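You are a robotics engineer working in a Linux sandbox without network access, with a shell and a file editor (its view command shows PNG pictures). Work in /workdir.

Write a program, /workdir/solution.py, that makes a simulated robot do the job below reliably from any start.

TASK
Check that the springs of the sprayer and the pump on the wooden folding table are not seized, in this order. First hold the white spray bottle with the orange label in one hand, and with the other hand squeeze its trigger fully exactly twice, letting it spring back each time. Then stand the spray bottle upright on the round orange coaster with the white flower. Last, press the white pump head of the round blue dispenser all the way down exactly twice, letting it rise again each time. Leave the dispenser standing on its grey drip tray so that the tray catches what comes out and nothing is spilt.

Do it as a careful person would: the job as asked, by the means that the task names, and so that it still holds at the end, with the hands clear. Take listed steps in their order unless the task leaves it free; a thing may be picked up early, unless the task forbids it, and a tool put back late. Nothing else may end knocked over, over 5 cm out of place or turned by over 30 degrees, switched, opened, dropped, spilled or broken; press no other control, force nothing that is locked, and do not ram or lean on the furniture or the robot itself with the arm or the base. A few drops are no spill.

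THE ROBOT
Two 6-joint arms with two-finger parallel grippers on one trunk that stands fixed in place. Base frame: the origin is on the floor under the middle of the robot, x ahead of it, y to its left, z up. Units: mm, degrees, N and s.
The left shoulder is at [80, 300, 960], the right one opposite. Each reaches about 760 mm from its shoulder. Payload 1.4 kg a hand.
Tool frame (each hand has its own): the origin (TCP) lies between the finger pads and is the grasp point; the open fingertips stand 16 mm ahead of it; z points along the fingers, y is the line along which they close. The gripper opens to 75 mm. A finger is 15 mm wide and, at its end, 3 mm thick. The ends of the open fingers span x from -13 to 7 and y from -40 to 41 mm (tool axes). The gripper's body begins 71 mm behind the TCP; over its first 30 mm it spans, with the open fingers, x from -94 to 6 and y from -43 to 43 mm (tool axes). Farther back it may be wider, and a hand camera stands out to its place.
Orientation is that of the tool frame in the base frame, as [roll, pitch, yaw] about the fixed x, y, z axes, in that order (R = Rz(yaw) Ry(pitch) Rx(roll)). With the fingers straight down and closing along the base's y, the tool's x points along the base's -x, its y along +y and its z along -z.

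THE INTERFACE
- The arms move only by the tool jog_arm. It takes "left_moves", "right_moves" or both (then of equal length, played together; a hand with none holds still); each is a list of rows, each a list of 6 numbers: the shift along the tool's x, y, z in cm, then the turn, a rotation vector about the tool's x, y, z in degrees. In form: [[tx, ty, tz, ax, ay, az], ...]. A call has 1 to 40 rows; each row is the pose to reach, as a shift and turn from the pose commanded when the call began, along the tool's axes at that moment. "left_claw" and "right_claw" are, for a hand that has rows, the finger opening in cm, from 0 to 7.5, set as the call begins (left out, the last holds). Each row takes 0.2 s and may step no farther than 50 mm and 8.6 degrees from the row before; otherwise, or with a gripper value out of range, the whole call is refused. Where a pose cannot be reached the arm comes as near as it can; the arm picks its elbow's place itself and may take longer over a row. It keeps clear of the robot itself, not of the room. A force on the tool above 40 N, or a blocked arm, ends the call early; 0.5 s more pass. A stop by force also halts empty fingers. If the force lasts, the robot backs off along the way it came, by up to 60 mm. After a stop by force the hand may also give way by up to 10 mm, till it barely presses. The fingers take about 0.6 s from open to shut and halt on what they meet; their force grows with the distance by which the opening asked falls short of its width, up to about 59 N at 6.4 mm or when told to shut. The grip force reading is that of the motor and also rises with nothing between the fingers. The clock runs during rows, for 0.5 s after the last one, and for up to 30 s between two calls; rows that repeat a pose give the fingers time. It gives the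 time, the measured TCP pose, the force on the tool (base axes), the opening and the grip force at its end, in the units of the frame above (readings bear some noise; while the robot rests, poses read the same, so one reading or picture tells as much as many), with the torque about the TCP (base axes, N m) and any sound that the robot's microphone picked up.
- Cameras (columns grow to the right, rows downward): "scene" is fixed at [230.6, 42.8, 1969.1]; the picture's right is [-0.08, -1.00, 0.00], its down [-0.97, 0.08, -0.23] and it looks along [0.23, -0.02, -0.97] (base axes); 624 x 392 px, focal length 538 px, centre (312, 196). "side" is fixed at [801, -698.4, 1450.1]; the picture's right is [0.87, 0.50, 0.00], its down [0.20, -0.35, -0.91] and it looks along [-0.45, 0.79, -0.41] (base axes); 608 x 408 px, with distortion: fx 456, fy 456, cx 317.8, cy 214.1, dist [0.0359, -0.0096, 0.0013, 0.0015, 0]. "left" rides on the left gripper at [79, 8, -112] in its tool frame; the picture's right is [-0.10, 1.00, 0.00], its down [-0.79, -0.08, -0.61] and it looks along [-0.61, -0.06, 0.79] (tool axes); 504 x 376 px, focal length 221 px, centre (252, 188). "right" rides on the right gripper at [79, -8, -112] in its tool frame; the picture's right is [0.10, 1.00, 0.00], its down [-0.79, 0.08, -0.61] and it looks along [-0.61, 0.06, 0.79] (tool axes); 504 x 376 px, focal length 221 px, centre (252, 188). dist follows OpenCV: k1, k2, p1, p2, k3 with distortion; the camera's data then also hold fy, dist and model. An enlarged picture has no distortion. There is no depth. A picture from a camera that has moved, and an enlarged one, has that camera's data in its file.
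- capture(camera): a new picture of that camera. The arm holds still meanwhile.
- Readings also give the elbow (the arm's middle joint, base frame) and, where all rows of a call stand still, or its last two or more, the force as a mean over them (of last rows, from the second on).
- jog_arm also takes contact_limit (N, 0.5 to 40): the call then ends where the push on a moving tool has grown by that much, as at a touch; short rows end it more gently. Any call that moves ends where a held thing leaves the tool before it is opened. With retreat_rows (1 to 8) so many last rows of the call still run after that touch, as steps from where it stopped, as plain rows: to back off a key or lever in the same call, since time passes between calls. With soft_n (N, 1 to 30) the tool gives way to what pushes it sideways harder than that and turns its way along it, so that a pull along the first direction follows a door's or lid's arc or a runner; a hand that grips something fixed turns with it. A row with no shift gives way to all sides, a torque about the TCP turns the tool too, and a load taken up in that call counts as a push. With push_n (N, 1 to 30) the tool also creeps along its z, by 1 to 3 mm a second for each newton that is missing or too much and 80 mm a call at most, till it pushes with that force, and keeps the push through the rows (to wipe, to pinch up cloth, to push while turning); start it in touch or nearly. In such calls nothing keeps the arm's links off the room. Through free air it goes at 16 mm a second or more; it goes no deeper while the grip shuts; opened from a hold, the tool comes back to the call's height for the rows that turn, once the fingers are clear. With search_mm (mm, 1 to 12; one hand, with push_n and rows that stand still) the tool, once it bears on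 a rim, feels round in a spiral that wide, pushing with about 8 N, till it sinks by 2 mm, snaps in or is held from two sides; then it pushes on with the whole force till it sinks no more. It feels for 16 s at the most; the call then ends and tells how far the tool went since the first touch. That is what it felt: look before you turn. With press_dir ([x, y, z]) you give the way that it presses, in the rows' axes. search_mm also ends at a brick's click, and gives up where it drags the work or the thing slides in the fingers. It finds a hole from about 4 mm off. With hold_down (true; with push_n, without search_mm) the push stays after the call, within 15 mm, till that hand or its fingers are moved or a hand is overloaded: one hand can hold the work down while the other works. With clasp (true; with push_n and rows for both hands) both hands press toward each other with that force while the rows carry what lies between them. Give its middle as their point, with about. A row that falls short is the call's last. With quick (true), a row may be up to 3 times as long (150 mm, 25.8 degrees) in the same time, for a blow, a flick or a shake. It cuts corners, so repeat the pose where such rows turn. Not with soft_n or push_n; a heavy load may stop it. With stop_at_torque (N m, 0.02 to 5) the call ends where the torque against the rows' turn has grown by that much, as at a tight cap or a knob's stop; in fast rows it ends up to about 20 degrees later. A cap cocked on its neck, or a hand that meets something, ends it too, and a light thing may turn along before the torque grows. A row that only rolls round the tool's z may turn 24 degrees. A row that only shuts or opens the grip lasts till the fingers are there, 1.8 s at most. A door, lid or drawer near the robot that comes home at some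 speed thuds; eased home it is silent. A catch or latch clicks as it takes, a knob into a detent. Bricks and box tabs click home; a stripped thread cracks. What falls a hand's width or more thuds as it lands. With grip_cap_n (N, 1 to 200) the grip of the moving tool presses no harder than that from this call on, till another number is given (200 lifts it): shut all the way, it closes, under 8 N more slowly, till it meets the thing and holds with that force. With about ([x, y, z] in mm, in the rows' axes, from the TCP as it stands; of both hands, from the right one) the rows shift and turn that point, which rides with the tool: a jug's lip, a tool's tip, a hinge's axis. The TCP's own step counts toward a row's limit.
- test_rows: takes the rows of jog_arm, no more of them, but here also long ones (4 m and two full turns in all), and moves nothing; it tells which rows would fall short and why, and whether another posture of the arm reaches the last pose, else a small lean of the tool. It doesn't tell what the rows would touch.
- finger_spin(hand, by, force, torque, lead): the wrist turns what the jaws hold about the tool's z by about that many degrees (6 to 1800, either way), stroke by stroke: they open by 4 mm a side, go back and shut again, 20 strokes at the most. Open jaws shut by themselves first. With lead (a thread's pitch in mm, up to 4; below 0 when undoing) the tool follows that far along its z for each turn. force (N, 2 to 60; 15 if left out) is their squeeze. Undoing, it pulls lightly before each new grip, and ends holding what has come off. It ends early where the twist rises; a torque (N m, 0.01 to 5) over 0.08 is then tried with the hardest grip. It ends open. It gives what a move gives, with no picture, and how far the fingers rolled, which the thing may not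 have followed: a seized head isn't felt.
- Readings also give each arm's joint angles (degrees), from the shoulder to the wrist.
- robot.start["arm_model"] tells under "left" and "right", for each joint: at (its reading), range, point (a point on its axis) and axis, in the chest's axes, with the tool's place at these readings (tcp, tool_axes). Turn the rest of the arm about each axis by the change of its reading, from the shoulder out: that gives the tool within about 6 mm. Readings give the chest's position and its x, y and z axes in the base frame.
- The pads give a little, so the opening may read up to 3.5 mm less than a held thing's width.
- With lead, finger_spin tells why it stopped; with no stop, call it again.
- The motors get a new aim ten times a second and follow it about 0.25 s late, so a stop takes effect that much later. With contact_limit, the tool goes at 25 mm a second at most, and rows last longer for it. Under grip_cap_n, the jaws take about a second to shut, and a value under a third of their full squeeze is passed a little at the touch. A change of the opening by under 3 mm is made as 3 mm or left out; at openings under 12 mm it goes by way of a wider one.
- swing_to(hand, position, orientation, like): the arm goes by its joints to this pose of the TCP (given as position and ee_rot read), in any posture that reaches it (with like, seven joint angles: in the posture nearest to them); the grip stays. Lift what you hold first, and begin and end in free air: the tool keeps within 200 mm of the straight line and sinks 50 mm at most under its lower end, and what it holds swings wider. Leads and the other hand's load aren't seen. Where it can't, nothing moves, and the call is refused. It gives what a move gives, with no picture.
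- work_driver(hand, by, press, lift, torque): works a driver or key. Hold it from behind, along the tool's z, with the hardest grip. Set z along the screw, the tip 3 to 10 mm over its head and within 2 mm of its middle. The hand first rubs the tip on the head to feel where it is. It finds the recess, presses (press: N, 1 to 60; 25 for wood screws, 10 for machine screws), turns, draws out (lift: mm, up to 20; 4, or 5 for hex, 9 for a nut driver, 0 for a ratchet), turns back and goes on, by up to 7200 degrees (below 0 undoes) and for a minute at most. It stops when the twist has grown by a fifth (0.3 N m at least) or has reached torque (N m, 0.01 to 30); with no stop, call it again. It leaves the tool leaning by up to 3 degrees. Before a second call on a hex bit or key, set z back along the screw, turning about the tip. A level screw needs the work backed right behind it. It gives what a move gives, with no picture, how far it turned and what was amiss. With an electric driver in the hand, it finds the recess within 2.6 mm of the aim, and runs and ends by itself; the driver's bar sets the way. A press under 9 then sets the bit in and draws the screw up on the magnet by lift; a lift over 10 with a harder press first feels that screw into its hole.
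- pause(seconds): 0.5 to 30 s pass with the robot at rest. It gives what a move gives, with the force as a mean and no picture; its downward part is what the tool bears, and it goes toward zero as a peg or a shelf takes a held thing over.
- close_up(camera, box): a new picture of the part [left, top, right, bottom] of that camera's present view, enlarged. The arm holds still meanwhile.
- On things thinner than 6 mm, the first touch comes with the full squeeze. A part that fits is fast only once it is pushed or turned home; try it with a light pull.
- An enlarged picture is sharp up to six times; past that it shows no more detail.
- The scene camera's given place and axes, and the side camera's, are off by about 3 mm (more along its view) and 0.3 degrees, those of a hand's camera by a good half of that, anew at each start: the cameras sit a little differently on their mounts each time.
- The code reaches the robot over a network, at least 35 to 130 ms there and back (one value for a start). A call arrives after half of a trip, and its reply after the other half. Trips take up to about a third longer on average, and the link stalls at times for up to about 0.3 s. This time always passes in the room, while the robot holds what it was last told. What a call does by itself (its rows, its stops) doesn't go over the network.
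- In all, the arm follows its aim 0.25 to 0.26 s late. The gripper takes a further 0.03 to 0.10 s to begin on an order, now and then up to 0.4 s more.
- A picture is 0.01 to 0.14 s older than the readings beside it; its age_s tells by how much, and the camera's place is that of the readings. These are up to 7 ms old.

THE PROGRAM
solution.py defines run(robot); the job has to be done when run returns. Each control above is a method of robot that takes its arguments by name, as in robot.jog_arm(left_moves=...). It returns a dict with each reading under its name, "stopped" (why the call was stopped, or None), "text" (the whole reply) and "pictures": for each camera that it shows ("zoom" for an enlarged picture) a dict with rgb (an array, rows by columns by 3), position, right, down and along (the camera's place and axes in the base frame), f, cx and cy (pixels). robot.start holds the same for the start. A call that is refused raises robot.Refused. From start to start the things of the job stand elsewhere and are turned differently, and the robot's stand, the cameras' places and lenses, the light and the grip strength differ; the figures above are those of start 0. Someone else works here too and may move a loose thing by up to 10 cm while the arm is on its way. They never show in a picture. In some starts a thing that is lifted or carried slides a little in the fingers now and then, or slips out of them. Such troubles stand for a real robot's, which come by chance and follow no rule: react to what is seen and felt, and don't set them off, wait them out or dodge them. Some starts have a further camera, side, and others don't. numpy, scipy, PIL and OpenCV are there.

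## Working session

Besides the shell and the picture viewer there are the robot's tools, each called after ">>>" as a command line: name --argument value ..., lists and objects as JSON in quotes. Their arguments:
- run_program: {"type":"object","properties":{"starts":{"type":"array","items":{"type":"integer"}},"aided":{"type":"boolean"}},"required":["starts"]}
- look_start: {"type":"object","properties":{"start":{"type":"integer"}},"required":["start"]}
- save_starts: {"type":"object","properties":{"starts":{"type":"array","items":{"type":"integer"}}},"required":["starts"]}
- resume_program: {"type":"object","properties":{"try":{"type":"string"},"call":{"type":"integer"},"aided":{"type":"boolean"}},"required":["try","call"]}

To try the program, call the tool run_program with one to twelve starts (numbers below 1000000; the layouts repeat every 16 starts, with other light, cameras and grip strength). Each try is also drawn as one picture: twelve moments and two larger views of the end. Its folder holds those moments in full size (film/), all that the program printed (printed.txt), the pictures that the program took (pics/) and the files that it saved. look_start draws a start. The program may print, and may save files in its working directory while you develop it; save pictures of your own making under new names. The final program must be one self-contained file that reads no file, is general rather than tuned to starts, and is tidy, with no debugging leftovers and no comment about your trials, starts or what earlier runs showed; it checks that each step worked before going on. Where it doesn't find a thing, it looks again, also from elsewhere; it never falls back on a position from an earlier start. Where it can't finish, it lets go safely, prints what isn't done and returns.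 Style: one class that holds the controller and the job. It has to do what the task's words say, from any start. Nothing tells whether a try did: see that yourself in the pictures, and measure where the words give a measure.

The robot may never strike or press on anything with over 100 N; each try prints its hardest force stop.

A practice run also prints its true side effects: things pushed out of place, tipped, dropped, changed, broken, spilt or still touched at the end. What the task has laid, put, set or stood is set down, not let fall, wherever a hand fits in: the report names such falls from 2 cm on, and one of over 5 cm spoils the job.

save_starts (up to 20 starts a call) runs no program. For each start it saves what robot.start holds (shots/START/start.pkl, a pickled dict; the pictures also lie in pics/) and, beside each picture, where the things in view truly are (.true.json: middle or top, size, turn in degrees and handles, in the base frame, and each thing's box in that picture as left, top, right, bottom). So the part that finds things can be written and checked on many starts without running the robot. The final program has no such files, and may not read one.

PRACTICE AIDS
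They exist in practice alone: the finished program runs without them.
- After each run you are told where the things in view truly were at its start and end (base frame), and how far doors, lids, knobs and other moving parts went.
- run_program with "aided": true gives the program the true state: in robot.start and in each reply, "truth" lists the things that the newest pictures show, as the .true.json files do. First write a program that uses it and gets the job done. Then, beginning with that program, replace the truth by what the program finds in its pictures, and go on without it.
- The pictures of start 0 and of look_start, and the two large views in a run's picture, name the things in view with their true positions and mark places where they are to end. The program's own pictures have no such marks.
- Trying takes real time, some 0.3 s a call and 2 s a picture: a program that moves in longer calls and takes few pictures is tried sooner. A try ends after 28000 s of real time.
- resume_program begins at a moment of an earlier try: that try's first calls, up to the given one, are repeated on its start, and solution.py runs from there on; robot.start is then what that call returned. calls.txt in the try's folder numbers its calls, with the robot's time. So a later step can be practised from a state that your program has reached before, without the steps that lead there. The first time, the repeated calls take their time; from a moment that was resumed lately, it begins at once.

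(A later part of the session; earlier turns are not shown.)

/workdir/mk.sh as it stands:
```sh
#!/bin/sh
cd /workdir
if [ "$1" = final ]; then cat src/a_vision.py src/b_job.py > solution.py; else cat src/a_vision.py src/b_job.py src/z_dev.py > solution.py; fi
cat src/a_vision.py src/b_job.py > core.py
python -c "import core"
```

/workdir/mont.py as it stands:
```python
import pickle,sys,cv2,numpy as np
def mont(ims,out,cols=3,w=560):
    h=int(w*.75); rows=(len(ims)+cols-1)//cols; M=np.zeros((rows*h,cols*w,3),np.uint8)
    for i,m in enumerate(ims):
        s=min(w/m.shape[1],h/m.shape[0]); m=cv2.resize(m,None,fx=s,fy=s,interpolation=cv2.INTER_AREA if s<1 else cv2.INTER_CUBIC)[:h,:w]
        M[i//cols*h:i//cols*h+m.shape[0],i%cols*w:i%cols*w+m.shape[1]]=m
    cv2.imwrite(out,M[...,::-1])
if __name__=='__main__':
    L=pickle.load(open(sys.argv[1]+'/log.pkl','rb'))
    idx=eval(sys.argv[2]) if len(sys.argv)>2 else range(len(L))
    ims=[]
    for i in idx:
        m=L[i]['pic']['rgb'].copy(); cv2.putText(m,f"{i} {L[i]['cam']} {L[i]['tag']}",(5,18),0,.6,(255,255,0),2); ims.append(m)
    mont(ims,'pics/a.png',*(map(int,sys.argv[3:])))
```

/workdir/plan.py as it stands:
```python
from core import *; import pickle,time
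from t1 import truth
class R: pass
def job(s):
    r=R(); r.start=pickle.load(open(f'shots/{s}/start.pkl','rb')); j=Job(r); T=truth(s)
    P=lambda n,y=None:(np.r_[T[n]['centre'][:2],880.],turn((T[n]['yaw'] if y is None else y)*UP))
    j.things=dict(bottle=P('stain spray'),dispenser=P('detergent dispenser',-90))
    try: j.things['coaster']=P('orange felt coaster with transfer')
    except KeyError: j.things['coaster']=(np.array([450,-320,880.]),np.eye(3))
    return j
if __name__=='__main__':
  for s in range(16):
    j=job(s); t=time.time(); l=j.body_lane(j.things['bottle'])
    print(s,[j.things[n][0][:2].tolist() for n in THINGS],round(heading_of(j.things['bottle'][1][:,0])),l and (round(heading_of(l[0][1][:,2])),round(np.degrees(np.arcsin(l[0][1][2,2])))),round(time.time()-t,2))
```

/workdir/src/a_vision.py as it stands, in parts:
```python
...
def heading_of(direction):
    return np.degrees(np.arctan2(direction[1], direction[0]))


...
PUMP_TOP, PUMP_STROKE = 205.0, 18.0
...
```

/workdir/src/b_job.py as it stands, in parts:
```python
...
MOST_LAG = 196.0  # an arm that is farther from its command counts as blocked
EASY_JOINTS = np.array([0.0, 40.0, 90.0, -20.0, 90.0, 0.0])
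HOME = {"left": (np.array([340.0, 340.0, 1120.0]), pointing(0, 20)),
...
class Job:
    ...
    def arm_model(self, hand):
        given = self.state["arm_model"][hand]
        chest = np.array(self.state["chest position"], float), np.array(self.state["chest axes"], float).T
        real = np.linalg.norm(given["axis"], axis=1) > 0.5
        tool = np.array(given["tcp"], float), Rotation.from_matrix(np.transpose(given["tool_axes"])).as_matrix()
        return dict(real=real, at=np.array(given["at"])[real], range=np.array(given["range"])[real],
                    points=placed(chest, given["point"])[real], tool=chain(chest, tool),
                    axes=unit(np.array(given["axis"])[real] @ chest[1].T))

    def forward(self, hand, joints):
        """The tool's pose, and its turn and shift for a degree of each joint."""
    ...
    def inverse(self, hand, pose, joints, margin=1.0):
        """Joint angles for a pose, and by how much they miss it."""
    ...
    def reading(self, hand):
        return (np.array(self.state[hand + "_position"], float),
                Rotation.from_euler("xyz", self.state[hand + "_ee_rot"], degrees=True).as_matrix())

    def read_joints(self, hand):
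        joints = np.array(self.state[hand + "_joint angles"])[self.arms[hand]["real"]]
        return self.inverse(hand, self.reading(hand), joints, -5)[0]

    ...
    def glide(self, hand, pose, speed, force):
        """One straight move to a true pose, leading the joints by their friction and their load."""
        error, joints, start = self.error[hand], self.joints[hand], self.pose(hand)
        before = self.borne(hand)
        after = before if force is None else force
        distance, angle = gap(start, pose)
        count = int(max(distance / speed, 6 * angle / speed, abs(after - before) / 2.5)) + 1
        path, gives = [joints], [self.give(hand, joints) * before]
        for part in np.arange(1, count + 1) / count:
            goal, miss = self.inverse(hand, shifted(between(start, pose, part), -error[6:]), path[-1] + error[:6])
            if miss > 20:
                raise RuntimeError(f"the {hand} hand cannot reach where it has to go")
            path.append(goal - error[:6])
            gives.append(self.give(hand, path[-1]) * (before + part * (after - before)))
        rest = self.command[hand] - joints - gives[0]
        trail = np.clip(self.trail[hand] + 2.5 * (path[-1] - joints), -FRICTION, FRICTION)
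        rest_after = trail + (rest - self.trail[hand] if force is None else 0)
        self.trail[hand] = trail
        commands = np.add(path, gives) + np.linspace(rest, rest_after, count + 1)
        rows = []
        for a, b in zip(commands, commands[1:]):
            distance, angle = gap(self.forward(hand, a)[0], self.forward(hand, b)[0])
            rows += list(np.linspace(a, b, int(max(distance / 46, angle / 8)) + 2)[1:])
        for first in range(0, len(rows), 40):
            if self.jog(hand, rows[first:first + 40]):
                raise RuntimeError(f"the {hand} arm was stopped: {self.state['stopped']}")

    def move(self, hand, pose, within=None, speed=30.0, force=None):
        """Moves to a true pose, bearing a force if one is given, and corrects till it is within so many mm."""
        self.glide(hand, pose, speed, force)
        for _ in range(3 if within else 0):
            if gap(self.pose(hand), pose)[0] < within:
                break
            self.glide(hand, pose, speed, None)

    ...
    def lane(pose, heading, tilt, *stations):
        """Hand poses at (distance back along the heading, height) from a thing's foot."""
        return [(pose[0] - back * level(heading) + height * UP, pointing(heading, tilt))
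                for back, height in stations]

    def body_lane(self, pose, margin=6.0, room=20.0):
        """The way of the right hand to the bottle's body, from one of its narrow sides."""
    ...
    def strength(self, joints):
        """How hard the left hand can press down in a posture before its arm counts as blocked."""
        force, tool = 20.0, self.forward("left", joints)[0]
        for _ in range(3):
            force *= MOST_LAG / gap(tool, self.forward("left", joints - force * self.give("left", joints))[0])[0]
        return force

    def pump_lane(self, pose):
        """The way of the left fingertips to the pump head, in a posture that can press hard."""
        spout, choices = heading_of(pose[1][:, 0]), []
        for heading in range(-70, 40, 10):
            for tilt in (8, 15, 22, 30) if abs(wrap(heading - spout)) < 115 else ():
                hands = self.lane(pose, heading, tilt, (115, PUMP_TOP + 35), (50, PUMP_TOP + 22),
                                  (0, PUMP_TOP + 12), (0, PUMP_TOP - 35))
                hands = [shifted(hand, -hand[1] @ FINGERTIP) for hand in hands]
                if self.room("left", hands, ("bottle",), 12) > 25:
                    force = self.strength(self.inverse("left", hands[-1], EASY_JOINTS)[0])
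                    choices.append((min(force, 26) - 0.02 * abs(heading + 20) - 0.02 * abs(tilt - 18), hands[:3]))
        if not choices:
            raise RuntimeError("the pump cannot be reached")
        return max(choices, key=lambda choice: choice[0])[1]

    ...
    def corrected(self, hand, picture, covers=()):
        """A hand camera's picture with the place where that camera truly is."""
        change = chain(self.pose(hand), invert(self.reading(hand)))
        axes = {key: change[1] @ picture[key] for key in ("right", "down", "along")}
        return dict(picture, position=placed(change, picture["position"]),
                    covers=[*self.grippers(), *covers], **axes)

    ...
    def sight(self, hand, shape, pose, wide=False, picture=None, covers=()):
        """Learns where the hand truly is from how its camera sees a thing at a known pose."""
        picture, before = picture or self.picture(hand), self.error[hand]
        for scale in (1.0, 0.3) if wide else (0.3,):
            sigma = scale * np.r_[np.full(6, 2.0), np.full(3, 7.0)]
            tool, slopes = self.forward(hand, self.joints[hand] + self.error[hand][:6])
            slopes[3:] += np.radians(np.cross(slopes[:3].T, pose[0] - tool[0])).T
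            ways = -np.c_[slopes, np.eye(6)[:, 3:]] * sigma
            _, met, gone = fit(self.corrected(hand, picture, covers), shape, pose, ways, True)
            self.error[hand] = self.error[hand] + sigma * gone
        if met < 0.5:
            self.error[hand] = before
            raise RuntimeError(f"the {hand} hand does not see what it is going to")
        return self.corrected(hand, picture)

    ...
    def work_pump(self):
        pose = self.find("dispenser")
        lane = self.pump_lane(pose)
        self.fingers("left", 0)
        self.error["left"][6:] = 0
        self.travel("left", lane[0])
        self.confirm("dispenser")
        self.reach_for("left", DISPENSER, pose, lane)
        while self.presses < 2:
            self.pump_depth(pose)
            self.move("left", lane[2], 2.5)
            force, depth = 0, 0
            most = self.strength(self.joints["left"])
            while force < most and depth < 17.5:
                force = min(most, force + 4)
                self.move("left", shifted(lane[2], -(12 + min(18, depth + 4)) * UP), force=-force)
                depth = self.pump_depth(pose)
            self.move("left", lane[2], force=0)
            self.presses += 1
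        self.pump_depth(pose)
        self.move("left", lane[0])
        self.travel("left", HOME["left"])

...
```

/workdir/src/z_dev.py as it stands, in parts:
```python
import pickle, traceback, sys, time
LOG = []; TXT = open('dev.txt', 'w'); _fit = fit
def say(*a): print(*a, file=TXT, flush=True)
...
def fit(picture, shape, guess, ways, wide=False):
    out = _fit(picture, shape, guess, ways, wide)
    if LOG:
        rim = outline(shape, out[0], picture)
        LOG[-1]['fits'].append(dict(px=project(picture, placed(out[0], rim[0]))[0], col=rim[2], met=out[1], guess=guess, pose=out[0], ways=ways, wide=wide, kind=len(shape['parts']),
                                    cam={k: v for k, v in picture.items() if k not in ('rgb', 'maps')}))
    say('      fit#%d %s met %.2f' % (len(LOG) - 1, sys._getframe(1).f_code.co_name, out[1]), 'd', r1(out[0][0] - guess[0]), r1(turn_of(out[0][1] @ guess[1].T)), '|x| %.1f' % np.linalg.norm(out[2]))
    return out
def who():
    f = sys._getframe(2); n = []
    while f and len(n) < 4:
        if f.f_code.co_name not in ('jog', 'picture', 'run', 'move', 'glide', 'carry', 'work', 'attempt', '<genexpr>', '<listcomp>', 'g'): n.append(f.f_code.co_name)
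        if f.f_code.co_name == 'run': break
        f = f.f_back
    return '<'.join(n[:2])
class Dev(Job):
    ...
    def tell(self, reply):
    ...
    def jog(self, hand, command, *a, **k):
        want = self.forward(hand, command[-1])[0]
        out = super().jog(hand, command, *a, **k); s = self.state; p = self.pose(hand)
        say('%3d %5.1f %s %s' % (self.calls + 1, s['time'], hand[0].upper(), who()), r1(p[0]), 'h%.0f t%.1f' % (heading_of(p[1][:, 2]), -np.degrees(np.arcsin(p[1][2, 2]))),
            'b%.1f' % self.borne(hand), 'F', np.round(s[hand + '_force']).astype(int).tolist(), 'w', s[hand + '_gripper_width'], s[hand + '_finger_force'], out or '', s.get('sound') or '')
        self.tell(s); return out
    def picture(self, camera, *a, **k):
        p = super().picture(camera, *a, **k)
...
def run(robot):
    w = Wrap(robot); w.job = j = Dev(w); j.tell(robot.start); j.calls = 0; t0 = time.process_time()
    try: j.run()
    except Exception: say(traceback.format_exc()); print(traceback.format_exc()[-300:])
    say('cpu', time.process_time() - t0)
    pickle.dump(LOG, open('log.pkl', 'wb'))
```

```bash
cd /workdir && python - <<'E'
b=open('src/b_job.py').read()
def rep(x,y):
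    global b
    assert b.count(x)==1,(b.count(x),x); b=b.replace(x,y)
rep('''EASY_JOINTS =''','''LEAST_ELBOW = 22.0  # nearer to full stretch the arm is hard to steer
EASY_JOINTS =''')
rep('''        return dict(real=real, at=np.array(given["at"])[real], range=np.array(given["range"])[real],
''','''        limits = np.array(given["range"], float)[real]
        limits[2, 0] = LEAST_ELBOW
        return dict(real=real, at=np.array(given["at"])[real], range=limits,
''')
rep('''        return self.inverse(hand, self.reading(hand), joints, -5)[0]''','''        return self.inverse(hand, self.reading(hand), joints, -7)[0]''')
rep('''        commands = np.add(path, gives) + np.linspace(rest, rest_after, count + 1)
''','''        commands = np.add(path, gives) + np.linspace(rest, rest_after, count + 1)
        commands[:, 2] = np.maximum(commands[:, 2], LEAST_ELBOW - 3)
''')
rep('''                hands = self.lane(pose, heading, tilt, (115, PUMP_TOP + 35), (50, PUMP_TOP + 22),
                                  (0, PUMP_TOP + 12), (0, PUMP_TOP - 35))
''','''                hands = (self.lane(pose, heading, 25, (135, PUMP_TOP + 10))
                         + self.lane(pose, heading, tilt, (55, PUMP_TOP + 15), (0, PUMP_TOP + 15), (0, PUMP_TOP - 25)))
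''')
rep('''            _, met, gone = fit(self.corrected(hand, picture, covers), shape, pose, ways, True)
''','''            fits = [fit(self.corrected(hand, picture, covers), shape, pose, ways, far) for far in (False, True)]
            _, met, gone = max(fits, key=lambda found: found[1])
''')
rep('''            force, depth = 0, 0
''','''            force, depth, unloaded = 0, 0, self.error["left"]
''')
rep('''-(12 + min(18, depth + 4))''','''-(15 + min(18, depth + 4))''')
rep('''            self.move("left", lane[2], force=0)
''','''            self.error["left"] = unloaded
            self.move("left", lane[2], force=0)
''')
open('src/b_job.py','w').write(b)
z=open('src/z_dev.py').read()
z=z.replace('''        self.tell(s); return out
''','''        MOVES.append(dict(hand=hand, who=who(), rows=np.array(command), before=before, joints=self.joints[hand], trail=self.trail[hand], load=self.load is not None, time=s['time'], F=s[hand + '_force'], stop=out))
        self.tell(s); return out
''').replace('''        want = self.forward(hand, command[-1])[0]
''','''        before = (self.command[hand], self.joints[hand])
''').replace("LOG = [];","LOG = []; MOVES = [];").replace("    pickle.dump(LOG, open('log.pkl', 'wb'))","    pickle.dump(LOG, open('log.pkl', 'wb')); pickle.dump(MOVES, open('moves.pkl', 'wb'))")
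z=z.replace("print(traceback.format_exc()[-300:])","print(traceback.format_exc().splitlines()[-1])")
open('src/z_dev.py','w').write(z)
E
./mk.sh; python - <<'E'
from plan import *
np.set_printoptions(precision=1,suppress=True,linewidth=150)
for s in range(16):
    j=job(s); bl=j.body_lane(j.things['bottle']); j.things['bottle']=(j.things['coaster'][0],np.eye(3)); l=j.pump_lane(j.things['dispenser'])
    q=j.inverse('left',l[2],EASY_JOINTS)[0]; st=j.strength(q)
    print(s,round(heading_of(l[2][1][:,2])),round(np.degrees(np.arcsin(l[2][1][2,2]))),q,round(st,1), bl and (round(heading_of(bl[2][1][:,2])),round(np.degrees(np.arcsin(bl[2][1][2,2]))), j.inverse('right',bl[2],EASY_JOINTS)[0]))
E
```

```text
0 -40 -30 [  0.6  19.5  68.2  39.1  56.6 -22.4] 27.8 (73, -27, array([ 12.6,  50.1,  60.7,  25. ,  39.2, -38.7]))
1 -60 -22 [  0.6  43.   35.5  50.   37.  -32.4] 27.9 None
2 20 -15 [ 26.7  43.9  43.1  24.3 134.7  15.4] 21.0 (51, -27, array([  6. ,  40.2,  80.6,   5. ,  50.9, -24.4]))
3 -60 -22 [  3.7  41.9  38.   46.1  39.5 -29.3] 26.7 (45, -27, array([ 18.3,  27.7, 102.5, -10.5,  66.4, -12.8]))
4 -50 -22 [ -5.1  33.6  52.3  39.3  40.5 -28.2] 27.0 (39, -27, array([ 26.1,  22.9, 110.4, -15.7,  78.6,  -5.9]))
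5 -40 -30 [  2.3  16.6  72.2  37.3  58.  -21.1] 27.7 (6, -23, array([ 42.9,  31.2,  97.8, -11. , 123.6,  16.4]))
6 -50 -30 [  6.8  23.2  62.7  42.6  53.6 -25.2] 28.5 (7, -27, array([ 31.4,  37.5,  86.9,  -5.1, 111.6,  11.6]))
7 -40 -30 [  2.4  11.4  78.8  35.8  58.1 -21. ] 28.5 (3, -27, array([ 34.7,  16.6, 118.3, -14. , 118. ,  15.7]))
8 -40 -8 [-5.4 46.3 46.7  8.4 45.1 -8. ] 19.0 None
9 -40 -30 [ -2.2  20.   67.2  40.8  54.4 -24.4] 28.6 (-23, -27, array([ 43.4,  38.1,  80.5,  23.3, 144.8,  46.2]))
10 -50 -22 [ -1.8  20.9  71.6  30.6  43.2 -25.5] 27.5 None
11 -50 -22 [ -6.6  34.5  50.5  41.2  39.3 -29.6] 27.4 (-10, -27, array([ 43.8,  29.3,  97.1,   4.4, 136. ,  31.8]))
12 -50 -30 [  6.4  30.7  51.4  46.5  53.4 -25.4] 27.7 None
13 -50 -15 [  0.5  41.4  47.2  23.8  42.8 -16.8] 21.9 (23, -27, array([24.5, 44. , 76.3, -3.3, 91.4,  0.7]))
14 -50 -30 [  6.6  26.9  57.2  44.4  53.5 -25.3] 28.1 None
15 -50 -30 [  6.4  31.3  50.3  46.9  53.3 -25.5] 27.7 (47, -27, array([ 14.2,  32.2,  95. ,  -6. ,  61.1, -16.3]))
```

```bash
cd /workdir && sed -i 's/for heading in range(-70, 40, 10):/for heading in range(-70, 30, 5):/; s/for tilt in (8, 15, 22, 30) if abs(wrap(heading - spout)) < 115 else ():/for tilt in range(6, 31, 4) if abs(wrap(heading - spout)) < 115 else ():/' src/b_job.py && ./mk.sh && python - <<'E'
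from plan import *
np.set_printoptions(precision=1,suppress=True,linewidth=150)
for s in (1,2,3,8,13):
    j=job(s); t=time.time(); j.things['bottle']=(j.things['coaster'][0],np.eye(3)); l=j.pump_lane(j.things['dispenser'])
    q=j.inverse('left',l[2],EASY_JOINTS)[0]; st=j.strength(q)
    print(s,round(heading_of(l[2][1][:,2])),round(np.degrees(np.arcsin(l[2][1][2,2]))),q,round(st,1),time.time()-t)
E
```

```text
1 -60 -18 [ -0.2  37.1  49.6  36.5  34.4 -28.4] 26.8 0.8016550540924072
2 -55 -14 [  4.7  45.7  40.7  25.   41.7 -16.2] 21.6 0.8307027816772461
3 -60 -22 [  3.7  41.9  38.   46.1  39.5 -29.3] 26.7 0.8203468322753906
8 -40 -10 [-5.2 48.3 40.8 14.9 45.6 -9.9] 19.2 0.7841320037841797
13 -55 -14 [ -0.6  45.9  39.6  28.3  36.8 -19.4] 23.1 0.8316543102264404
```

>>> run_program --starts '[0,1,2,3,8]' --aided true

```text
start 0: the program ran to its end; ended at 56 s after 53 calls; force stops 0; side effects: spray is still touched; picture: runs/015_start0/film.png
truly, at the start (base frame, mm): stain spray middle [613.0, -52.0, 1015.0], turned 73.0 degrees; stain spray trigger middle [602.0, -87.0, 1105.0], turned to -0.0 degrees (shut 0.0, open 20.0); orange felt coaster with transfer middle [433.0, -88.0, 882.0], turned -79.0 degrees; detergent pump middle [570.0, 189.0, 1076.0], slid to -0.0 (shut 0.0, open 18.0); odds and ends tray middle [570.0, 187.0, 895.0], turned 90.0 degrees; detergent dispenser middle [570.0, 212.0, 980.0], turned 0.0 degrees; blue washcloth middle [493.0, -552.0, 883.0], its own corners [[386.0, -455.0, 883.0], [394.0, -653.0, 883.0], [593.0, -645.0, 884.0], [585.0, -448.0, 884.0]], 100% lying open; stain kit drawer middle [597.0, 410.0, 750.0], slid to 0.0 (shut 0.0, open 336.0); kitchen scale tare button middle [664.0, -273.0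, 899.0], slid to -0.0 (shut 0.0, open 2.0); spare pacs drawer middle [597.0, -470.0, 750.0], slid to 0.0 (shut 0.0, open 336.0); stain brush middle [670.0, 352.0, 897.0], turned -80.0 degrees; sponge middle [670.0, 482.0, 896.0]; sock drawer middle [597.0, -30.0, 750.0], slid to -0.0 (shut 0.0, open 336.0)
truly, at the end (base frame, mm): stain spray middle [623.0, -44.0, 1022.0], turned 52.0 degrees; stain spray trigger middle [613.0, -58.0, 1118.0], turned to -0.0 degrees (shut 0.0, open 20.0); orange felt coaster with transfer middle [433.0, -88.0, 882.0], turned -79.0 degrees; detergent pump middle [570.0, 189.0, 1076.0], slid to -0.0 (shut 0.0, open 18.0); kitchen scale middle [750.0, -218.0, 889.0], turned -90.0 degrees; kitchen scale tare button middle [664.0, -273.0, 899.0], slid to -0.0 (shut 0.0, open 2.0); odds and ends tray middle [570.0, 187.0, 895.0], turned 90.0 degrees; detergent dispenser middle [570.0, 212.0, 980.0], turned 0.0 degrees; coat button middle [925.0, -3.0, 886.0], turned -81.0 degrees; clothes peg middle [935.0, -76.0, 889.0], turned 0.0 degrees; clothes peg leg middle [933.0, -87.0, 889.0], turned to -0.0 degrees (shut 0.0, open 22.0); clothes peg middle [935.0, -110.0, 889.0], turned 0.0 degrees; clothes peg leg middle [933.0, -121.0, 889.0], turned to -0.0 degrees (shut 0.0, open 22.0); peg tray middle [935.0, -133.0, 892.0], turned -90.0 degrees; clothes peg middle [935.0, -144.0, 889.0], turned 0.0 degrees; clothes peg middle [935.0, -178.0, 889.0], turned 0.0 degrees
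truly, parts that move: stain spray trigger turns from 0 (shut) to 20 (open) degrees: -0 at the start, -0 to 20 on the way, -0 at the end; detergent pump slides from 0 (shut) to 18 (open) mm: -0 at the start, -0 to -0 on the way, -0 at the end; stain kit drawer slides from 0 (shut) to 336 (open) mm: 0 at the start, 0 to 0 on the way, 0 at the end; kitchen scale tare button slides from 0 (shut) to 2 (open) mm: -0 at the start, -0 to -0 on the way, -0 at the end; spare pacs drawer slides from 0 (shut) to 336 (open) mm: 0 at the start, 0 to 0 on the way, 0 at the end; sock drawer slides from 0 (shut) to 336 (open) mm: -0 at the start, -0 to -0 on the way, -0 at the end; clothes peg leg turns from 0 (shut) to 22 (open) degrees: -0 at the start, -0 to -0 on the way, -0 at the end; clothes peg leg turns from 0 (shut) to 22 (open) degrees: -0 at the start, -0 to -0 on the way, -0 at the end
RuntimeError: the left hand does not see what it is going to

start 1: the program ran to its end; ended at 147 s after 131 calls; force stops 0; side effects: none; picture: runs/015_start1/film.png
truly, at the start (base frame, mm): stain spray middle [634.0, -95.0, 1015.0], turned 94.0 degrees; stain spray trigger middle [637.0, -132.0, 1105.0], turned to -0.0 degrees (shut 0.0, open 20.0); orange felt coaster with transfer middle [491.0, -368.0, 882.0], turned -165.0 degrees; detergent pump middle [620.0, 144.0, 1076.0], slid to -0.0 (shut 0.0, open 18.0); detergent dispenser middle [620.0, 167.0, 980.0], turned 0.0 degrees; odds and ends tray middle [620.0, 142.0, 895.0], turned 90.0 degrees; stain kit drawer middle [647.0, 360.0, 750.0], slid to 0.0 (shut 0.0, open 336.0); kitchen scale tare button middle [714.0, -318.0, 899.0], slid to -0.0 (shut 0.0, open 2.0); stain brush middle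 [720.0, 307.0, 897.0], turned -80.0 degrees; blue washcloth middle [543.0, -602.0, 883.0], its own corners [[436.0, -505.0, 883.0], [444.0, -703.0, 883.0], [643.0, -695.0, 884.0], [635.0, -498.0, 884.0]], 100% lying open; sponge middle [720.0, 437.0, 896.0]; spare pacs drawer middle [647.0, -520.0, 750.0], slid to 0.0 (shut 0.0, open 336.0); sock drawer middle [647.0, -80.0, 750.0], slid to -0.0 (shut 0.0, open 336.0); kitchen scale middle [800.0, -263.0, 889.0], turned -90.0 degrees; brass door key middle [835.0, 345.0, 881.0], turned -70.0 degrees
truly, at the end (base frame, mm): stain spray middle [498.0, -368.0, 1020.0], turned -10.0 degrees; stain spray trigger middle [462.0, -362.0, 1110.0], turned to -0.0 degrees (shut 0.0, open 20.0); orange felt coaster with transfer middle [491.0, -368.0, 882.0], turned -165.0 degrees; detergent pump middle [620.0, 144.0, 1076.0], slid to -0.0 (shut 0.0, open 18.0); detergent dispenser middle [620.0, 167.0, 980.0], turned 0.0 degrees; blue washcloth middle [543.0, -602.0, 883.0], its own corners [[436.0, -505.0, 883.0], [444.0, -703.0, 883.0], [643.0, -695.0, 884.0], [635.0, -498.0, 884.0]], 100% lying open; kitchen scale tare button middle [714.0, -318.0, 899.0], slid to -0.0 (shut 0.0, open 2.0)
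truly, parts that move: stain spray trigger turns from 0 (shut) to 20 (open) degrees: -0 at the start, -0 to 20 on the way, -0 at the end; detergent pump slides from 0 (shut) to 18 (open) mm: -0 at the start, -0 to 5.6 on the way, -0 at the end; stain kit drawer slides from 0 (shut) to 336 (open) mm: 0 at the start, 0 to 0 on the way, 0 at the end; kitchen scale tare button slides from 0 (shut) to 2 (open) mm: -0 at the start, -0 to -0 on the way, -0 at the end; spare pacs drawer slides from 0 (shut) to 336 (open) mm: 0 at the start, 0 to 0 on the way, 0 at the end; sock drawer slides from 0 (shut) to 336 (open) mm: -0 at the start, -0 to -0 on the way, -0 at the end; clothes peg leg turns from 0 (shut) to 22 (open) degrees: -0 at the start, -0 to -0 on the way, -0 at the end; clothes peg leg turns from 0 (shut) to 22 (open) degrees: -0 at the start, -0 to -0 on the way, -0 at the end

start 2: the program ran to its end; ended at 31 s after 31 calls; force stops 0; side effects: spray is still touched; picture: runs/015_start2/film.png
truly, at the start (base frame, mm): stain spray middle [637.0, -140.0, 1015.0], turned 51.0 degrees; stain spray trigger middle [614.0, -168.0, 1105.0], turned to -0.0 degrees (shut 0.0, open 20.0); orange felt coaster with transfer middle [627.0, -390.0, 882.0], turned 11.0 degrees; detergent pump middle [670.0, 101.0, 1076.0], slid to -0.0 (shut 0.0, open 18.0); stain kit drawer middle [697.0, 360.0, 750.0], slid to 0.0 (shut 0.0, open 336.0); detergent dispenser middle [670.0, 124.0, 980.0], turned 0.0 degrees; odds and ends tray middle [670.0, 99.0, 895.0], turned 90.0 degrees; blue washcloth middle [593.0, -602.0, 883.0], its own corners [[486.0, -505.0, 883.0], [494.0, -703.0, 883.0], [693.0, -695.0, 884.0], [685.0, -498.0, 884.0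]], 100% lying open; kitchen scale tare button middle [764.0, -361.0, 899.0], slid to -0.0 (shut 0.0, open 2.0); stain brush middle [770.0, 264.0, 897.0], turned -80.0 degrees; sponge middle [770.0, 394.0, 896.0]; sock drawer middle [697.0, -80.0, 750.0], slid to -0.0 (shut 0.0, open 336.0); spare pacs drawer middle [697.0, -520.0, 750.0], slid to 0.0 (shut 0.0, open 336.0)
truly, at the end (base frame, mm): stain spray middle [636.0, -140.0, 1028.0], turned 50.0 degrees; stain spray trigger middle [614.0, -167.0, 1119.0], turned to -0.0 degrees (shut 0.0, open 20.0); orange felt coaster with transfer middle [627.0, -390.0, 882.0], turned 11.0 degrees; detergent pump middle [670.0, 101.0, 1076.0], slid to -0.0 (shut 0.0, open 18.0); sock drawer middle [697.0, -80.0, 750.0], slid to -0.0 (shut 0.0, open 336.0); odds and ends tray middle [670.0, 99.0, 895.0], turned 90.0 degrees; kitchen scale tare button middle [764.0, -361.0, 899.0], slid to -0.0 (shut 0.0, open 2.0); detergent dispenser middle [670.0, 124.0, 980.0], turned 0.0 degrees; kitchen scale middle [850.0, -306.0, 889.0], turned -90.0 degrees; coat button middle [1025.0, -91.0, 886.0], turned -81.0 degrees; clothes peg middle [1035.0, -164.0, 889.0], turned 0.0 degrees; clothes peg leg middle [1033.0, -175.0, 889.0], turned to -0.0 degrees (shut 0.0, open 22.0); clothes peg middle [1035.0, -198.0, 889.0], turned 0.0 degrees; clothes peg leg middle [1033.0, -209.0, 889.0], turned to -0.0 degrees (shut 0.0, open 22.0); peg tray middle [1035.0, -221.0, 892.0], turned -90.0 degrees; clothes peg middle [1035.0, -232.0, 889.0], turned 0.0 degrees
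truly, parts that move: stain spray trigger turns from 0 (shut) to 20 (open) degrees: -0 at the start, -0 to -0 on the way, -0 at the end; detergent pump slides from 0 (shut) to 18 (open) mm: -0 at the start, -0 to -0 on the way, -0 at the end; stain kit drawer slides from 0 (shut) to 336 (open) mm: 0 at the start, 0 to 0 on the way, 0 at the end; kitchen scale tare button slides from 0 (shut) to 2 (open) mm: -0 at the start, -0 to -0 on the way, -0 at the end; sock drawer slides from 0 (shut) to 336 (open) mm: -0 at the start, -0 to -0 on the way, -0 at the end; spare pacs drawer slides from 0 (shut) to 336 (open) mm: 0 at the start, 0 to 0 on the way, 0 at the end; clothes peg leg turns from 0 (shut) to 22 (open) degrees: -0 at the start, -0 to -0 on the way, -0 at the end; clothes peg leg turns from 0 (shut) to 22 (open) degrees: -0 at the start, -0 to -0 on the way, -0 at the end
RuntimeError: there is no place where both hands reach the bottle

start 3: the program ran to its end; ended at 114 s after 114 calls; force stops 0; side effects: spilled 4 ml or g; picture: runs/015_start3/film.png
truly, at the start (base frame, mm): stain spray middle [570.0, -65.0, 1015.0], turned -135.0 degrees; stain spray trigger middle [596.0, -39.0, 1105.0], turned to -0.0 degrees (shut 0.0, open 20.0); orange felt coaster with transfer middle [565.0, -371.0, 882.0], turned 35.0 degrees; detergent pump middle [620.0, 117.0, 1076.0], slid to -0.0 (shut 0.0, open 18.0); detergent dispenser middle [620.0, 140.0, 980.0], turned 0.0 degrees; odds and ends tray middle [620.0, 115.0, 895.0], turned 90.0 degrees; stain kit drawer middle [647.0, 360.0, 750.0], slid to 0.0 (shut 0.0, open 336.0); kitchen scale tare button middle [714.0, -345.0, 899.0], slid to -0.0 (shut 0.0, open 2.0); stain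 brush middle [720.0, 280.0, 897.0], turned -80.0 degrees; blue washcloth middle [543.0, -602.0, 883.0], its own corners [[436.0, -505.0, 883.0], [444.0, -703.0, 883.0], [643.0, -695.0, 884.0], [635.0, -498.0, 884.0]], 100% lying open; sponge middle [720.0, 410.0, 896.0]; sock drawer middle [647.0, -80.0, 750.0], slid to -0.0 (shut 0.0, open 336.0); spare pacs drawer middle [647.0, -520.0, 750.0], slid to 0.0 (shut 0.0, open 336.0); kitchen scale middle [800.0, -290.0, 889.0], turned -90.0 degrees; brass door key middle [835.0, 345.0, 881.0], turned -70.0 degrees
truly, at the end (base frame, mm): stain spray middle [570.0, -372.0, 1020.0], turned 171.0 degrees; stain spray trigger middle [606.0, -377.0, 1110.0], turned to -0.0 degrees (shut 0.0, open 20.0); orange felt coaster with transfer middle [565.0, -371.0, 882.0], turned 35.0 degrees; detergent pump middle [620.0, 117.0, 1076.0], slid to -0.0 (shut 0.0, open 18.0); detergent dispenser middle [620.0, 140.0, 980.0], turned 0.0 degrees; blue washcloth middle [543.0, -602.0, 883.0], its own corners [[436.0, -505.0, 883.0], [444.0, -703.0, 883.0], [643.0, -695.0, 884.0], [635.0, -498.0, 884.0]], 100% lying open; kitchen scale tare button middle [714.0, -345.0, 899.0], slid to -0.0 (shut 0.0, open 2.0); odds and ends tray middle [620.0, 115.0, 895.0], turned 90.0 degrees; stain brush middle [720.0, 280.0, 897.0], turned -80.0 degrees
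truly, parts that move: stain spray trigger turns from 0 (shut) to 20 (open) degrees: -0 at the start, -0 to 20 on the way, -0 at the end; detergent pump slides from 0 (shut) to 18 (open) mm: -0 at the start, -0 to 18 on the way, -0 at the end; stain kit drawer slides from 0 (shut) to 336 (open) mm: 0 at the start, 0 to 0 on the way, 0 at the end; kitchen scale tare button slides from 0 (shut) to 2 (open) mm: -0 at the start, -0 to -0 on the way, -0 at the end; sock drawer slides from 0 (shut) to 336 (open) mm: -0 at the start, -0 to -0 on the way, -0 at the end; spare pacs drawer slides from 0 (shut) to 336 (open) mm: 0 at the start, 0 to 0 on the way, 0 at the end; clothes peg leg turns from 0 (shut) to 22 (open) degrees: -0 at the start, -0 to -0 on the way, -0 at the end; clothes peg leg turns from 0 (shut) to 22 (open) degrees: -0 at the start, -0 to -0 on the way, -0 at the end

start 8: the program ran to its end; ended at 28 s after 28 calls; force stops 0; side effects: spray is still touched; picture: runs/015_start8/film.png
truly, at the start (base frame, mm): stain spray middle [638.0, 5.0, 1015.0], turned 135.0 degrees; stain spray trigger middle [663.0, -21.0, 1105.0], turned to -0.0 degrees (shut 0.0, open 20.0); orange felt coaster with transfer middle [585.0, -251.0, 882.0], turned -31.0 degrees; detergent pump middle [720.0, 217.0, 1076.0], slid to -0.0 (shut 0.0, open 18.0); blue washcloth middle [643.0, -502.0, 883.0], its own corners [[536.0, -405.0, 883.0], [544.0, -603.0, 883.0], [743.0, -595.0, 884.0], [735.0, -398.0, 884.0]], 100% lying open; odds and ends tray middle [720.0, 215.0, 895.0], turned 90.0 degrees; detergent dispenser middle [720.0, 240.0, 980.0], turned 0.0 degrees; spare pacs drawer middle [747.0, -420.0, 750.0], slid to 0.0 (shut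 0.0, open 336.0); stain kit drawer middle [747.0, 460.0, 750.0], slid to 0.0 (shut 0.0, open 336.0); kitchen scale tare button middle [814.0, -245.0, 899.0], slid to -0.0 (shut 0.0, open 2.0); stain brush middle [820.0, 380.0, 897.0], turned -80.0 degrees
truly, at the end (base frame, mm): stain spray middle [639.0, 8.0, 1029.0], turned 135.0 degrees; stain spray trigger middle [664.0, -20.0, 1119.0], turned to -0.0 degrees (shut 0.0, open 20.0); orange felt coaster with transfer middle [585.0, -251.0, 882.0], turned -31.0 degrees; detergent pump middle [720.0, 217.0, 1076.0], slid to -0.0 (shut 0.0, open 18.0); detergent dispenser middle [720.0, 240.0, 980.0], turned 0.0 degrees; odds and ends tray middle [720.0, 215.0, 895.0], turned 90.0 degrees; sock drawer middle [747.0, 20.0, 750.0], slid to -0.0 (shut 0.0, open 336.0); kitchen scale tare button middle [814.0, -245.0, 899.0], slid to -0.0 (shut 0.0, open 2.0); kitchen scale middle [900.0, -190.0, 889.0], turned -90.0 degrees
truly, parts that move: stain spray trigger turns from 0 (shut) to 20 (open) degrees: -0 at the start, -0 to -0 on the way, -0 at the end; detergent pump slides from 0 (shut) to 18 (open) mm: -0 at the start, -0 to -0 on the way, -0 at the end; spare pacs drawer slides from 0 (shut) to 336 (open) mm: 0 at the start, 0 to 0 on the way, 0 at the end; stain kit drawer slides from 0 (shut) to 336 (open) mm: 0 at the start, 0 to 0 on the way, 0 at the end; kitchen scale tare button slides from 0 (shut) to 2 (open) mm: -0 at the start, -0 to -0 on the way, -0 at the end; sock drawer slides from 0 (shut) to 336 (open) mm: -0 at the start, -0 to -0 on the way, -0 at the end
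RuntimeError: the right hand cannot reach where it has to go
```

```bash
cd /workdir && cat > lg.sh <<'E'
#!/bin/sh
# lg.sh RUN PATTERN N : log from the first line matching PATTERN, N lines, short fits
cut -c1-140 runs/$1/dev.txt | grep -v '^  File\|^    [a-z~]\|^ *~\|^Traceback' | awk -v p="$2" '$0~p{f=1} f' | sed 's/  */ /g; s/<work_[a-z]*//' | head -${3:-60}
E
chmod +x lg.sh; ./lg.sh 015_start1 work_pump 200 | grep -v 'fit#' | head -42; echo; ./lg.sh 015_start3 work_pump 200 | grep -v 'fit#'
```

```text
 98 115.1 L fingers [307.4, 324.4, 1108.9] h-1 t18.7 b-1.4 F [0, 0, -2] w 0.0 11.8 
 99 117.8 L travel [555.9, 311.2, 1081.3] h-57 t21.3 b-10.3 F [-4, -2, -1] w 0.0 11.7 
102 119.9 L reach_for [579.5, 219.4, 1104.9] h-62 t18.6 b-11.7 F [-5, -1, -2] w 0.0 11.7 
103 120.7 L reach_for [584.3, 223.4, 1104.9] h-61 t18.1 b-11.8 F [-3, -1, -2] w 0.0 11.6 
104 121.5 L reach_for [584.4, 224.4, 1105.0] h-60 t18.4 b-11.3 F [7, 3, 3] w 0.0 12.0 
105 122.3 L reach_for [584.2, 225.0, 1110.9] h-60 t18.1 b-11.6 F [10, 3, 5] w 0.0 11.4 
107 123.4 L reach_for [583.0, 224.5, 1113.3] h-60 t18.0 b-11.2 F [-7, -2, -5] w 0.0 11.9 
108 124.2 L reach_for [585.0, 224.9, 1111.3] h-60 t18.0 b-11.5 F [4, 1, 3] w 0.0 11.3 
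109 125.6 L reach_for [603.3, 171.0, 1104.6] h-61 t18.5 b-12.9 F [-6, 0, -3] w 0.0 11.7 
110 126.4 L reach_for [607.0, 176.8, 1107.2] h-60 t18.1 b-13.8 F [5, 0, 5] w 0.0 11.5 
111 127.2 L reach_for [609.6, 176.8, 1106.7] h-60 t18.1 b-14.3 F [-12, -1, -6] w 0.0 10.9 
112 127.9 L reach_for [610.1, 176.6, 1102.2] h-60 t18.5 b-15.0 F [4, 1, 3] w 0.0 11.5 
 DEPTH 1.1 true -0.0 b-15.0 most 26.3
114 129.0 L work_pump [609.0, 178.4, 1096.9] h-61 t19.2 b-14.6 F [-1, -1, 0] w 0.0 11.8 
115 129.8 L work_pump [611.5, 175.2, 1098.9] h-61 t18.7 b-15.2 F [0, 0, -1] w 0.0 11.2 
116 130.6 L work_pump [609.2, 177.9, 1097.3] h-61 t19.1 b-14.8 F [4, 0, 1] w 0.0 11.7 
117 131.4 L work_pump [608.0, 175.3, 1097.3] h-61 t19.2 b-14.2 F [-9, -1, -5] w 0.0 11.3 
118 133.0 L work_pump [605.0, 177.1, 1087.9] h-57 t15.4 b-12.5 F [8, 1, 6] w 0.0 11.5 
 TRUE detergent pump 5.4
 DEPTH 23.4 true 5.4 b-12.5 most 24.5
120 135.2 L work_pump [599.4, 178.6, 1098.2] h-58 t16.1 b-9.0 F [4, -1, -1] w 0.0 11.7 
 TRUE detergent pump -0.0
 DEPTH 24.6 true -0.0 b-9.0 most 25.3
122 136.3 L work_pump [601.8, 176.8, 1116.9] h-59 t17.0 b-12.4 F [-9, 0, -5] w 0.0 11.9 
123 137.2 L work_pump [607.9, 176.9, 1106.2] h-60 t18.3 b-12.9 F [-13, -2, -6] w 0.0 10.8 
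124 138.0 L work_pump [608.5, 178.4, 1109.4] h-60 t18.0 b-13.8 F [-13, -2, -6] w 0.0 11.5 
125 138.8 L work_pump [610.3, 175.3, 1108.9] h-60 t18.1 b-14.2 F [-8, -1, -4] w 0.0 11.9 
126 140.6 L work_pump [603.6, 177.6, 1087.1] h-58 t15.3 b-12.8 F [-5, 0, 1] w 0.0 12.1 
 TRUE detergent pump 5.6
 DEPTH 23.5 true 5.6 b-12.8 most 24.7
128 142.7 L work_pump [599.3, 178.6, 1106.9] h-58 t15.9 b-8.4 F [-10, 0, -7] w 0.0 11.5 
 TRUE detergent pump -0.0
 DEPTH 1.0 true -0.0 b-8.4 most 25.3
130 144.6 L work_pump [540.6, 298.4, 1097.6] h-57 t24.5 b-10.9 F [4, 0, 0] w 0.0 11.5 
131 147.1 L travel [307.1, 315.6, 1164.7] h-6 t27.1 b-3.4 F [0, 0, 3] w 0.0 11.5 
cpu 12.996637270999999

 74 79.8 L fingers [335.8, 339.4, 1112.2] h0 t20.7 b0.3 F [0, 0, 0] w 0.0 5.0 
 75 82.6 L travel [544.3, 265.5, 1111.0] h-60 t24.9 b-0.0 F [0, 0, -1] w 0.0 5.0 
 78 84.6 L reach_for [580.6, 194.3, 1109.5] h-61 t22.0 b0.1 F [-9, -1, -5] w 0.0 4.8 
 80 85.8 L reach_for [584.3, 197.9, 1111.7] h-60 t21.9 b-0.1 F [-2, -1, -4] w 0.0 4.5 
 81 86.5 L reach_for [581.5, 197.9, 1112.0] h-60 t22.1 b0.1 F [10, 1, 4] w 0.0 5.2 
 82 87.9 L reach_for [609.1, 149.4, 1118.0] h-60 t21.3 b-0.6 F [-12, 0, -7] w 0.0 5.2 
 83 88.8 L reach_for [607.3, 150.2, 1110.6] h-60 t22.5 b0.2 F [4, 1, 2] w 0.0 5.1 
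 84 89.6 L reach_for [611.8, 149.7, 1105.2] h-60 t22.2 b-0.1 F [4, 0, 2] w 0.0 4.4 
 85 90.4 L reach_for [608.6, 149.0, 1111.1] h-60 t22.2 b0.3 F [-7, 0, -4] w 0.0 4.6 
 DEPTH 0.6 true -0.0 b0.3 most 26.7
 87 91.5 L work_pump [611.5, 150.2, 1116.0] h-60 t21.6 b0.2 F [10, 0, 5] w 0.0 4.3 
 88 92.3 L work_pump [608.6, 148.3, 1108.0] h-60 t22.2 b-0.1 F [10, 0, 4] w 0.0 4.8 
 89 93.0 L work_pump [608.2, 149.4, 1113.1] h-60 t21.8 b-0.2 F [3, -1, 2] w 0.0 4.5 
 90 94.2 L work_pump [611.1, 149.8, 1089.7] h-60 t22.2 b-4.1 F [10, 1, 7] w 0.0 4.7 
 TRUE detergent pump 4.9
 DEPTH 6.2 true 4.9 b-4.1 most 25.9
 92 95.4 L work_pump [611.8, 149.8, 1084.5] h-60 t22.2 b-7.9 F [7, 0, 11] w 0.0 5.0 
 TRUE detergent pump 9.4
 DEPTH 10.4 true 9.4 b-7.9 most 25.8
 94 96.7 L work_pump [612.3, 150.0, 1079.1] h-60 t22.0 b-12.3 F [6, -2, 13] w 0.0 4.4 
 TRUE detergent pump 14.1
 DEPTH 14.9 true 14.1 b-12.3 most 25.7
 96 97.9 L work_pump [608.5, 150.8, 1076.6] h-60 t22.5 b-15.5 F [-2, 0, 13] w 0.0 4.7 
 TRUE detergent pump 17.6
 DEPTH 18.4 true 17.6 b-15.5 most 26.2
 98 100.1 L work_pump [607.7, 149.3, 1113.6] h-60 t21.8 b-0.3 F [-10, 0, -6] w 0.0 5.0 
 TRUE detergent pump -0.0
 DEPTH 0.9 true -0.0 b-0.3 most 26.7
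100 101.2 L work_pump [609.7, 149.9, 1113.9] h-60 t22.0 b-0.0 F [5, 2, 3] w 0.0 5.1 
101 102.2 L work_pump [609.8, 150.0, 1090.4] h-60 t22.4 b-3.7 F [-1, 0, 3] w 0.0 4.6 
 TRUE detergent pump 4.5
 DEPTH 5.5 true 4.5 b-3.7 most 26.1
103 103.4 L work_pump [610.8, 151.2, 1085.3] h-60 t22.3 b-7.8 F [1, 0, 8] w 0.0 4.6 
 TRUE detergent pump 8.9
 DEPTH 9.8 true 8.9 b-7.8 most 26.0
105 104.7 L work_pump [610.3, 149.0, 1079.5] h-60 t22.0 b-12.6 F [-3, -1, 10] w 0.0 5.1 
 TRUE detergent pump 13.9
 DEPTH 14.7 true 14.0 b-12.6 most 25.8
107 106.0 L work_pump [609.4, 150.4, 1076.3] h-60 t22.4 b-15.7 F [-1, 0, 15] w 0.0 4.5 
 TRUE detergent pump 18.0
 DEPTH 16.0 true 18.0 b-15.7 most 26.1
109 107.2 L work_pump [609.6, 150.8, 1074.7] h-60 t22.6 b-19.6 F [0, 0, 18] w 0.0 4.9 
 DEPTH 18.9 true 18.0 b-19.6 most 26.1
111 109.7 L work_pump [609.4, 149.5, 1119.3] h-60 t21.3 b-0.4 F [-9, 0, -4] w 0.0 4.9 
 TRUE detergent pump -0.0
 DEPTH 0.8 true -0.0 b-0.4 most 26.6
113 111.5 L work_pump [542.1, 266.9, 1094.0] h-60 t26.1 b0.6 F [-2, -2, -3] w 0.0 4.7 
114 114.1 L travel [341.6, 341.2, 1131.3] h0 t17.5 b-0.8 F [1, -1, 2] w 0.0 5.3 
cpu 11.748199989
```

View /workdir/runs/015_start3/film.png

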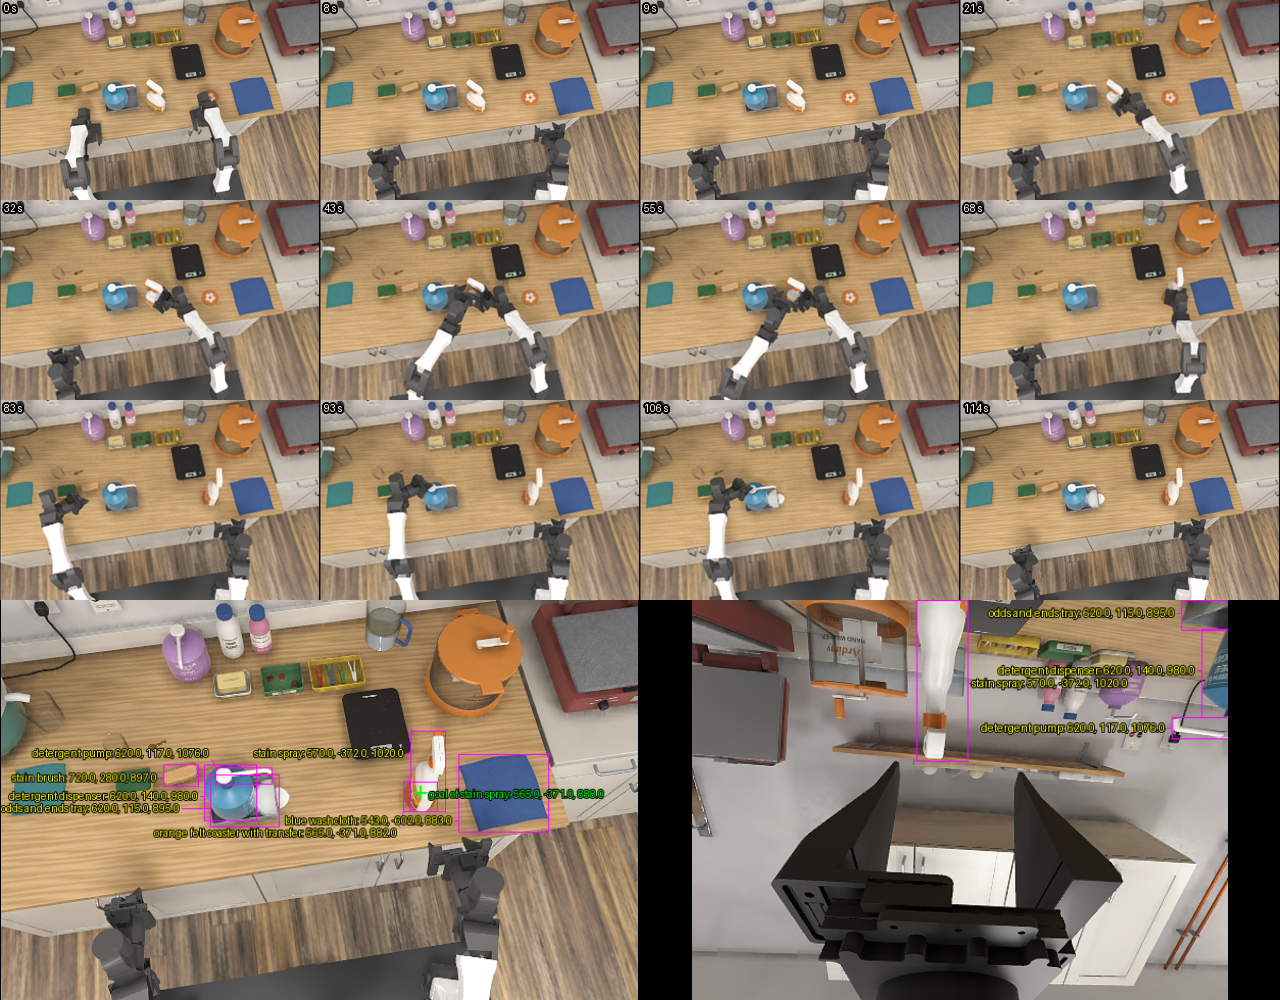

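```bash
cd /workdir && ls runs/015_start3/film runs/015_start3/pics | head -70 | tr '\n' ' '; python - <<'E'
import cv2,glob,numpy as np,json
from mont import mont
ims=[]
for r in ('015_start3','013_start6','013_start4'):
    f=sorted(glob.glob(f'runs/{r}/film/*.png')); print([ (x.split('/')[-1],cv2.imread(x).shape) for x in f[-4:]])
for t in json.load(open(glob.glob('shots/3/pics/*scene.true.json')[0])):
    if isinstance(t,dict) and any(k in t.get('name','') for k in ('odds','deterg')): print(t)
E
```

```text
runs/015_start3/film: 00_0s.png 01_8s.png 02_9s.png 03_21s.png 04_32s.png 05_43s.png 06_55s.png 07_68s.png 08_83s.png 09_93s.png 10_106s.png 11_114s.png  runs/015_start3/pics: 000_left.json 000_left.png 000_right.json 000_right.png 000_scene.json 000_scene.png 000_side.json 000_side.png 006_scene.json 006_scene.png 007_zoom.json 007_zoom.png 008_scene.json 008_scene.png 009_zoom.json 009_zoom.png 010_scene.json 010_scene.png 011_zoom.json 011_zoom.png 012_zoom.json 012_zoom.png 015_zoom.json 015_zoom.png 016_right.json 016_right.png 020_right.json 020_right.png 027_right.json 027_right.png 033_right.json 033_right.png 037_right.json 037_right.png 041_left.json 041_left.png 043_left.json 043_left.png 052_left.json 052_left.png 064_left.json 064_left.png 069_right.json 069_right.png 083_zoom.json 083_zoom.png 084_zoom.json 084_zoom.png 085_zoom.json 085_zoom.png 089_zoom.json 089_zoom.png 090_left.json 090_left.png 092_left.json [('08_83s.png', (400, 640, 3)), ('09_93s.png', (400, 640, 3)), ('10_106s.png', (400, 640, 3)), ('11_114s.png', (400, 640, 3))]
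[('08_80s.png', (400, 640, 3)), ('09_90s.png', (400, 640, 3)), ('10_102s.png', (400, 640, 3)), ('11_108s.png', (400, 640, 3))]
[('08_70s.png', (400, 640, 3)), ('09_82s.png', (400, 640, 3)), ('10_94s.png', (400, 640, 3)), ('11_105s.png', (400, 640, 3))]
```

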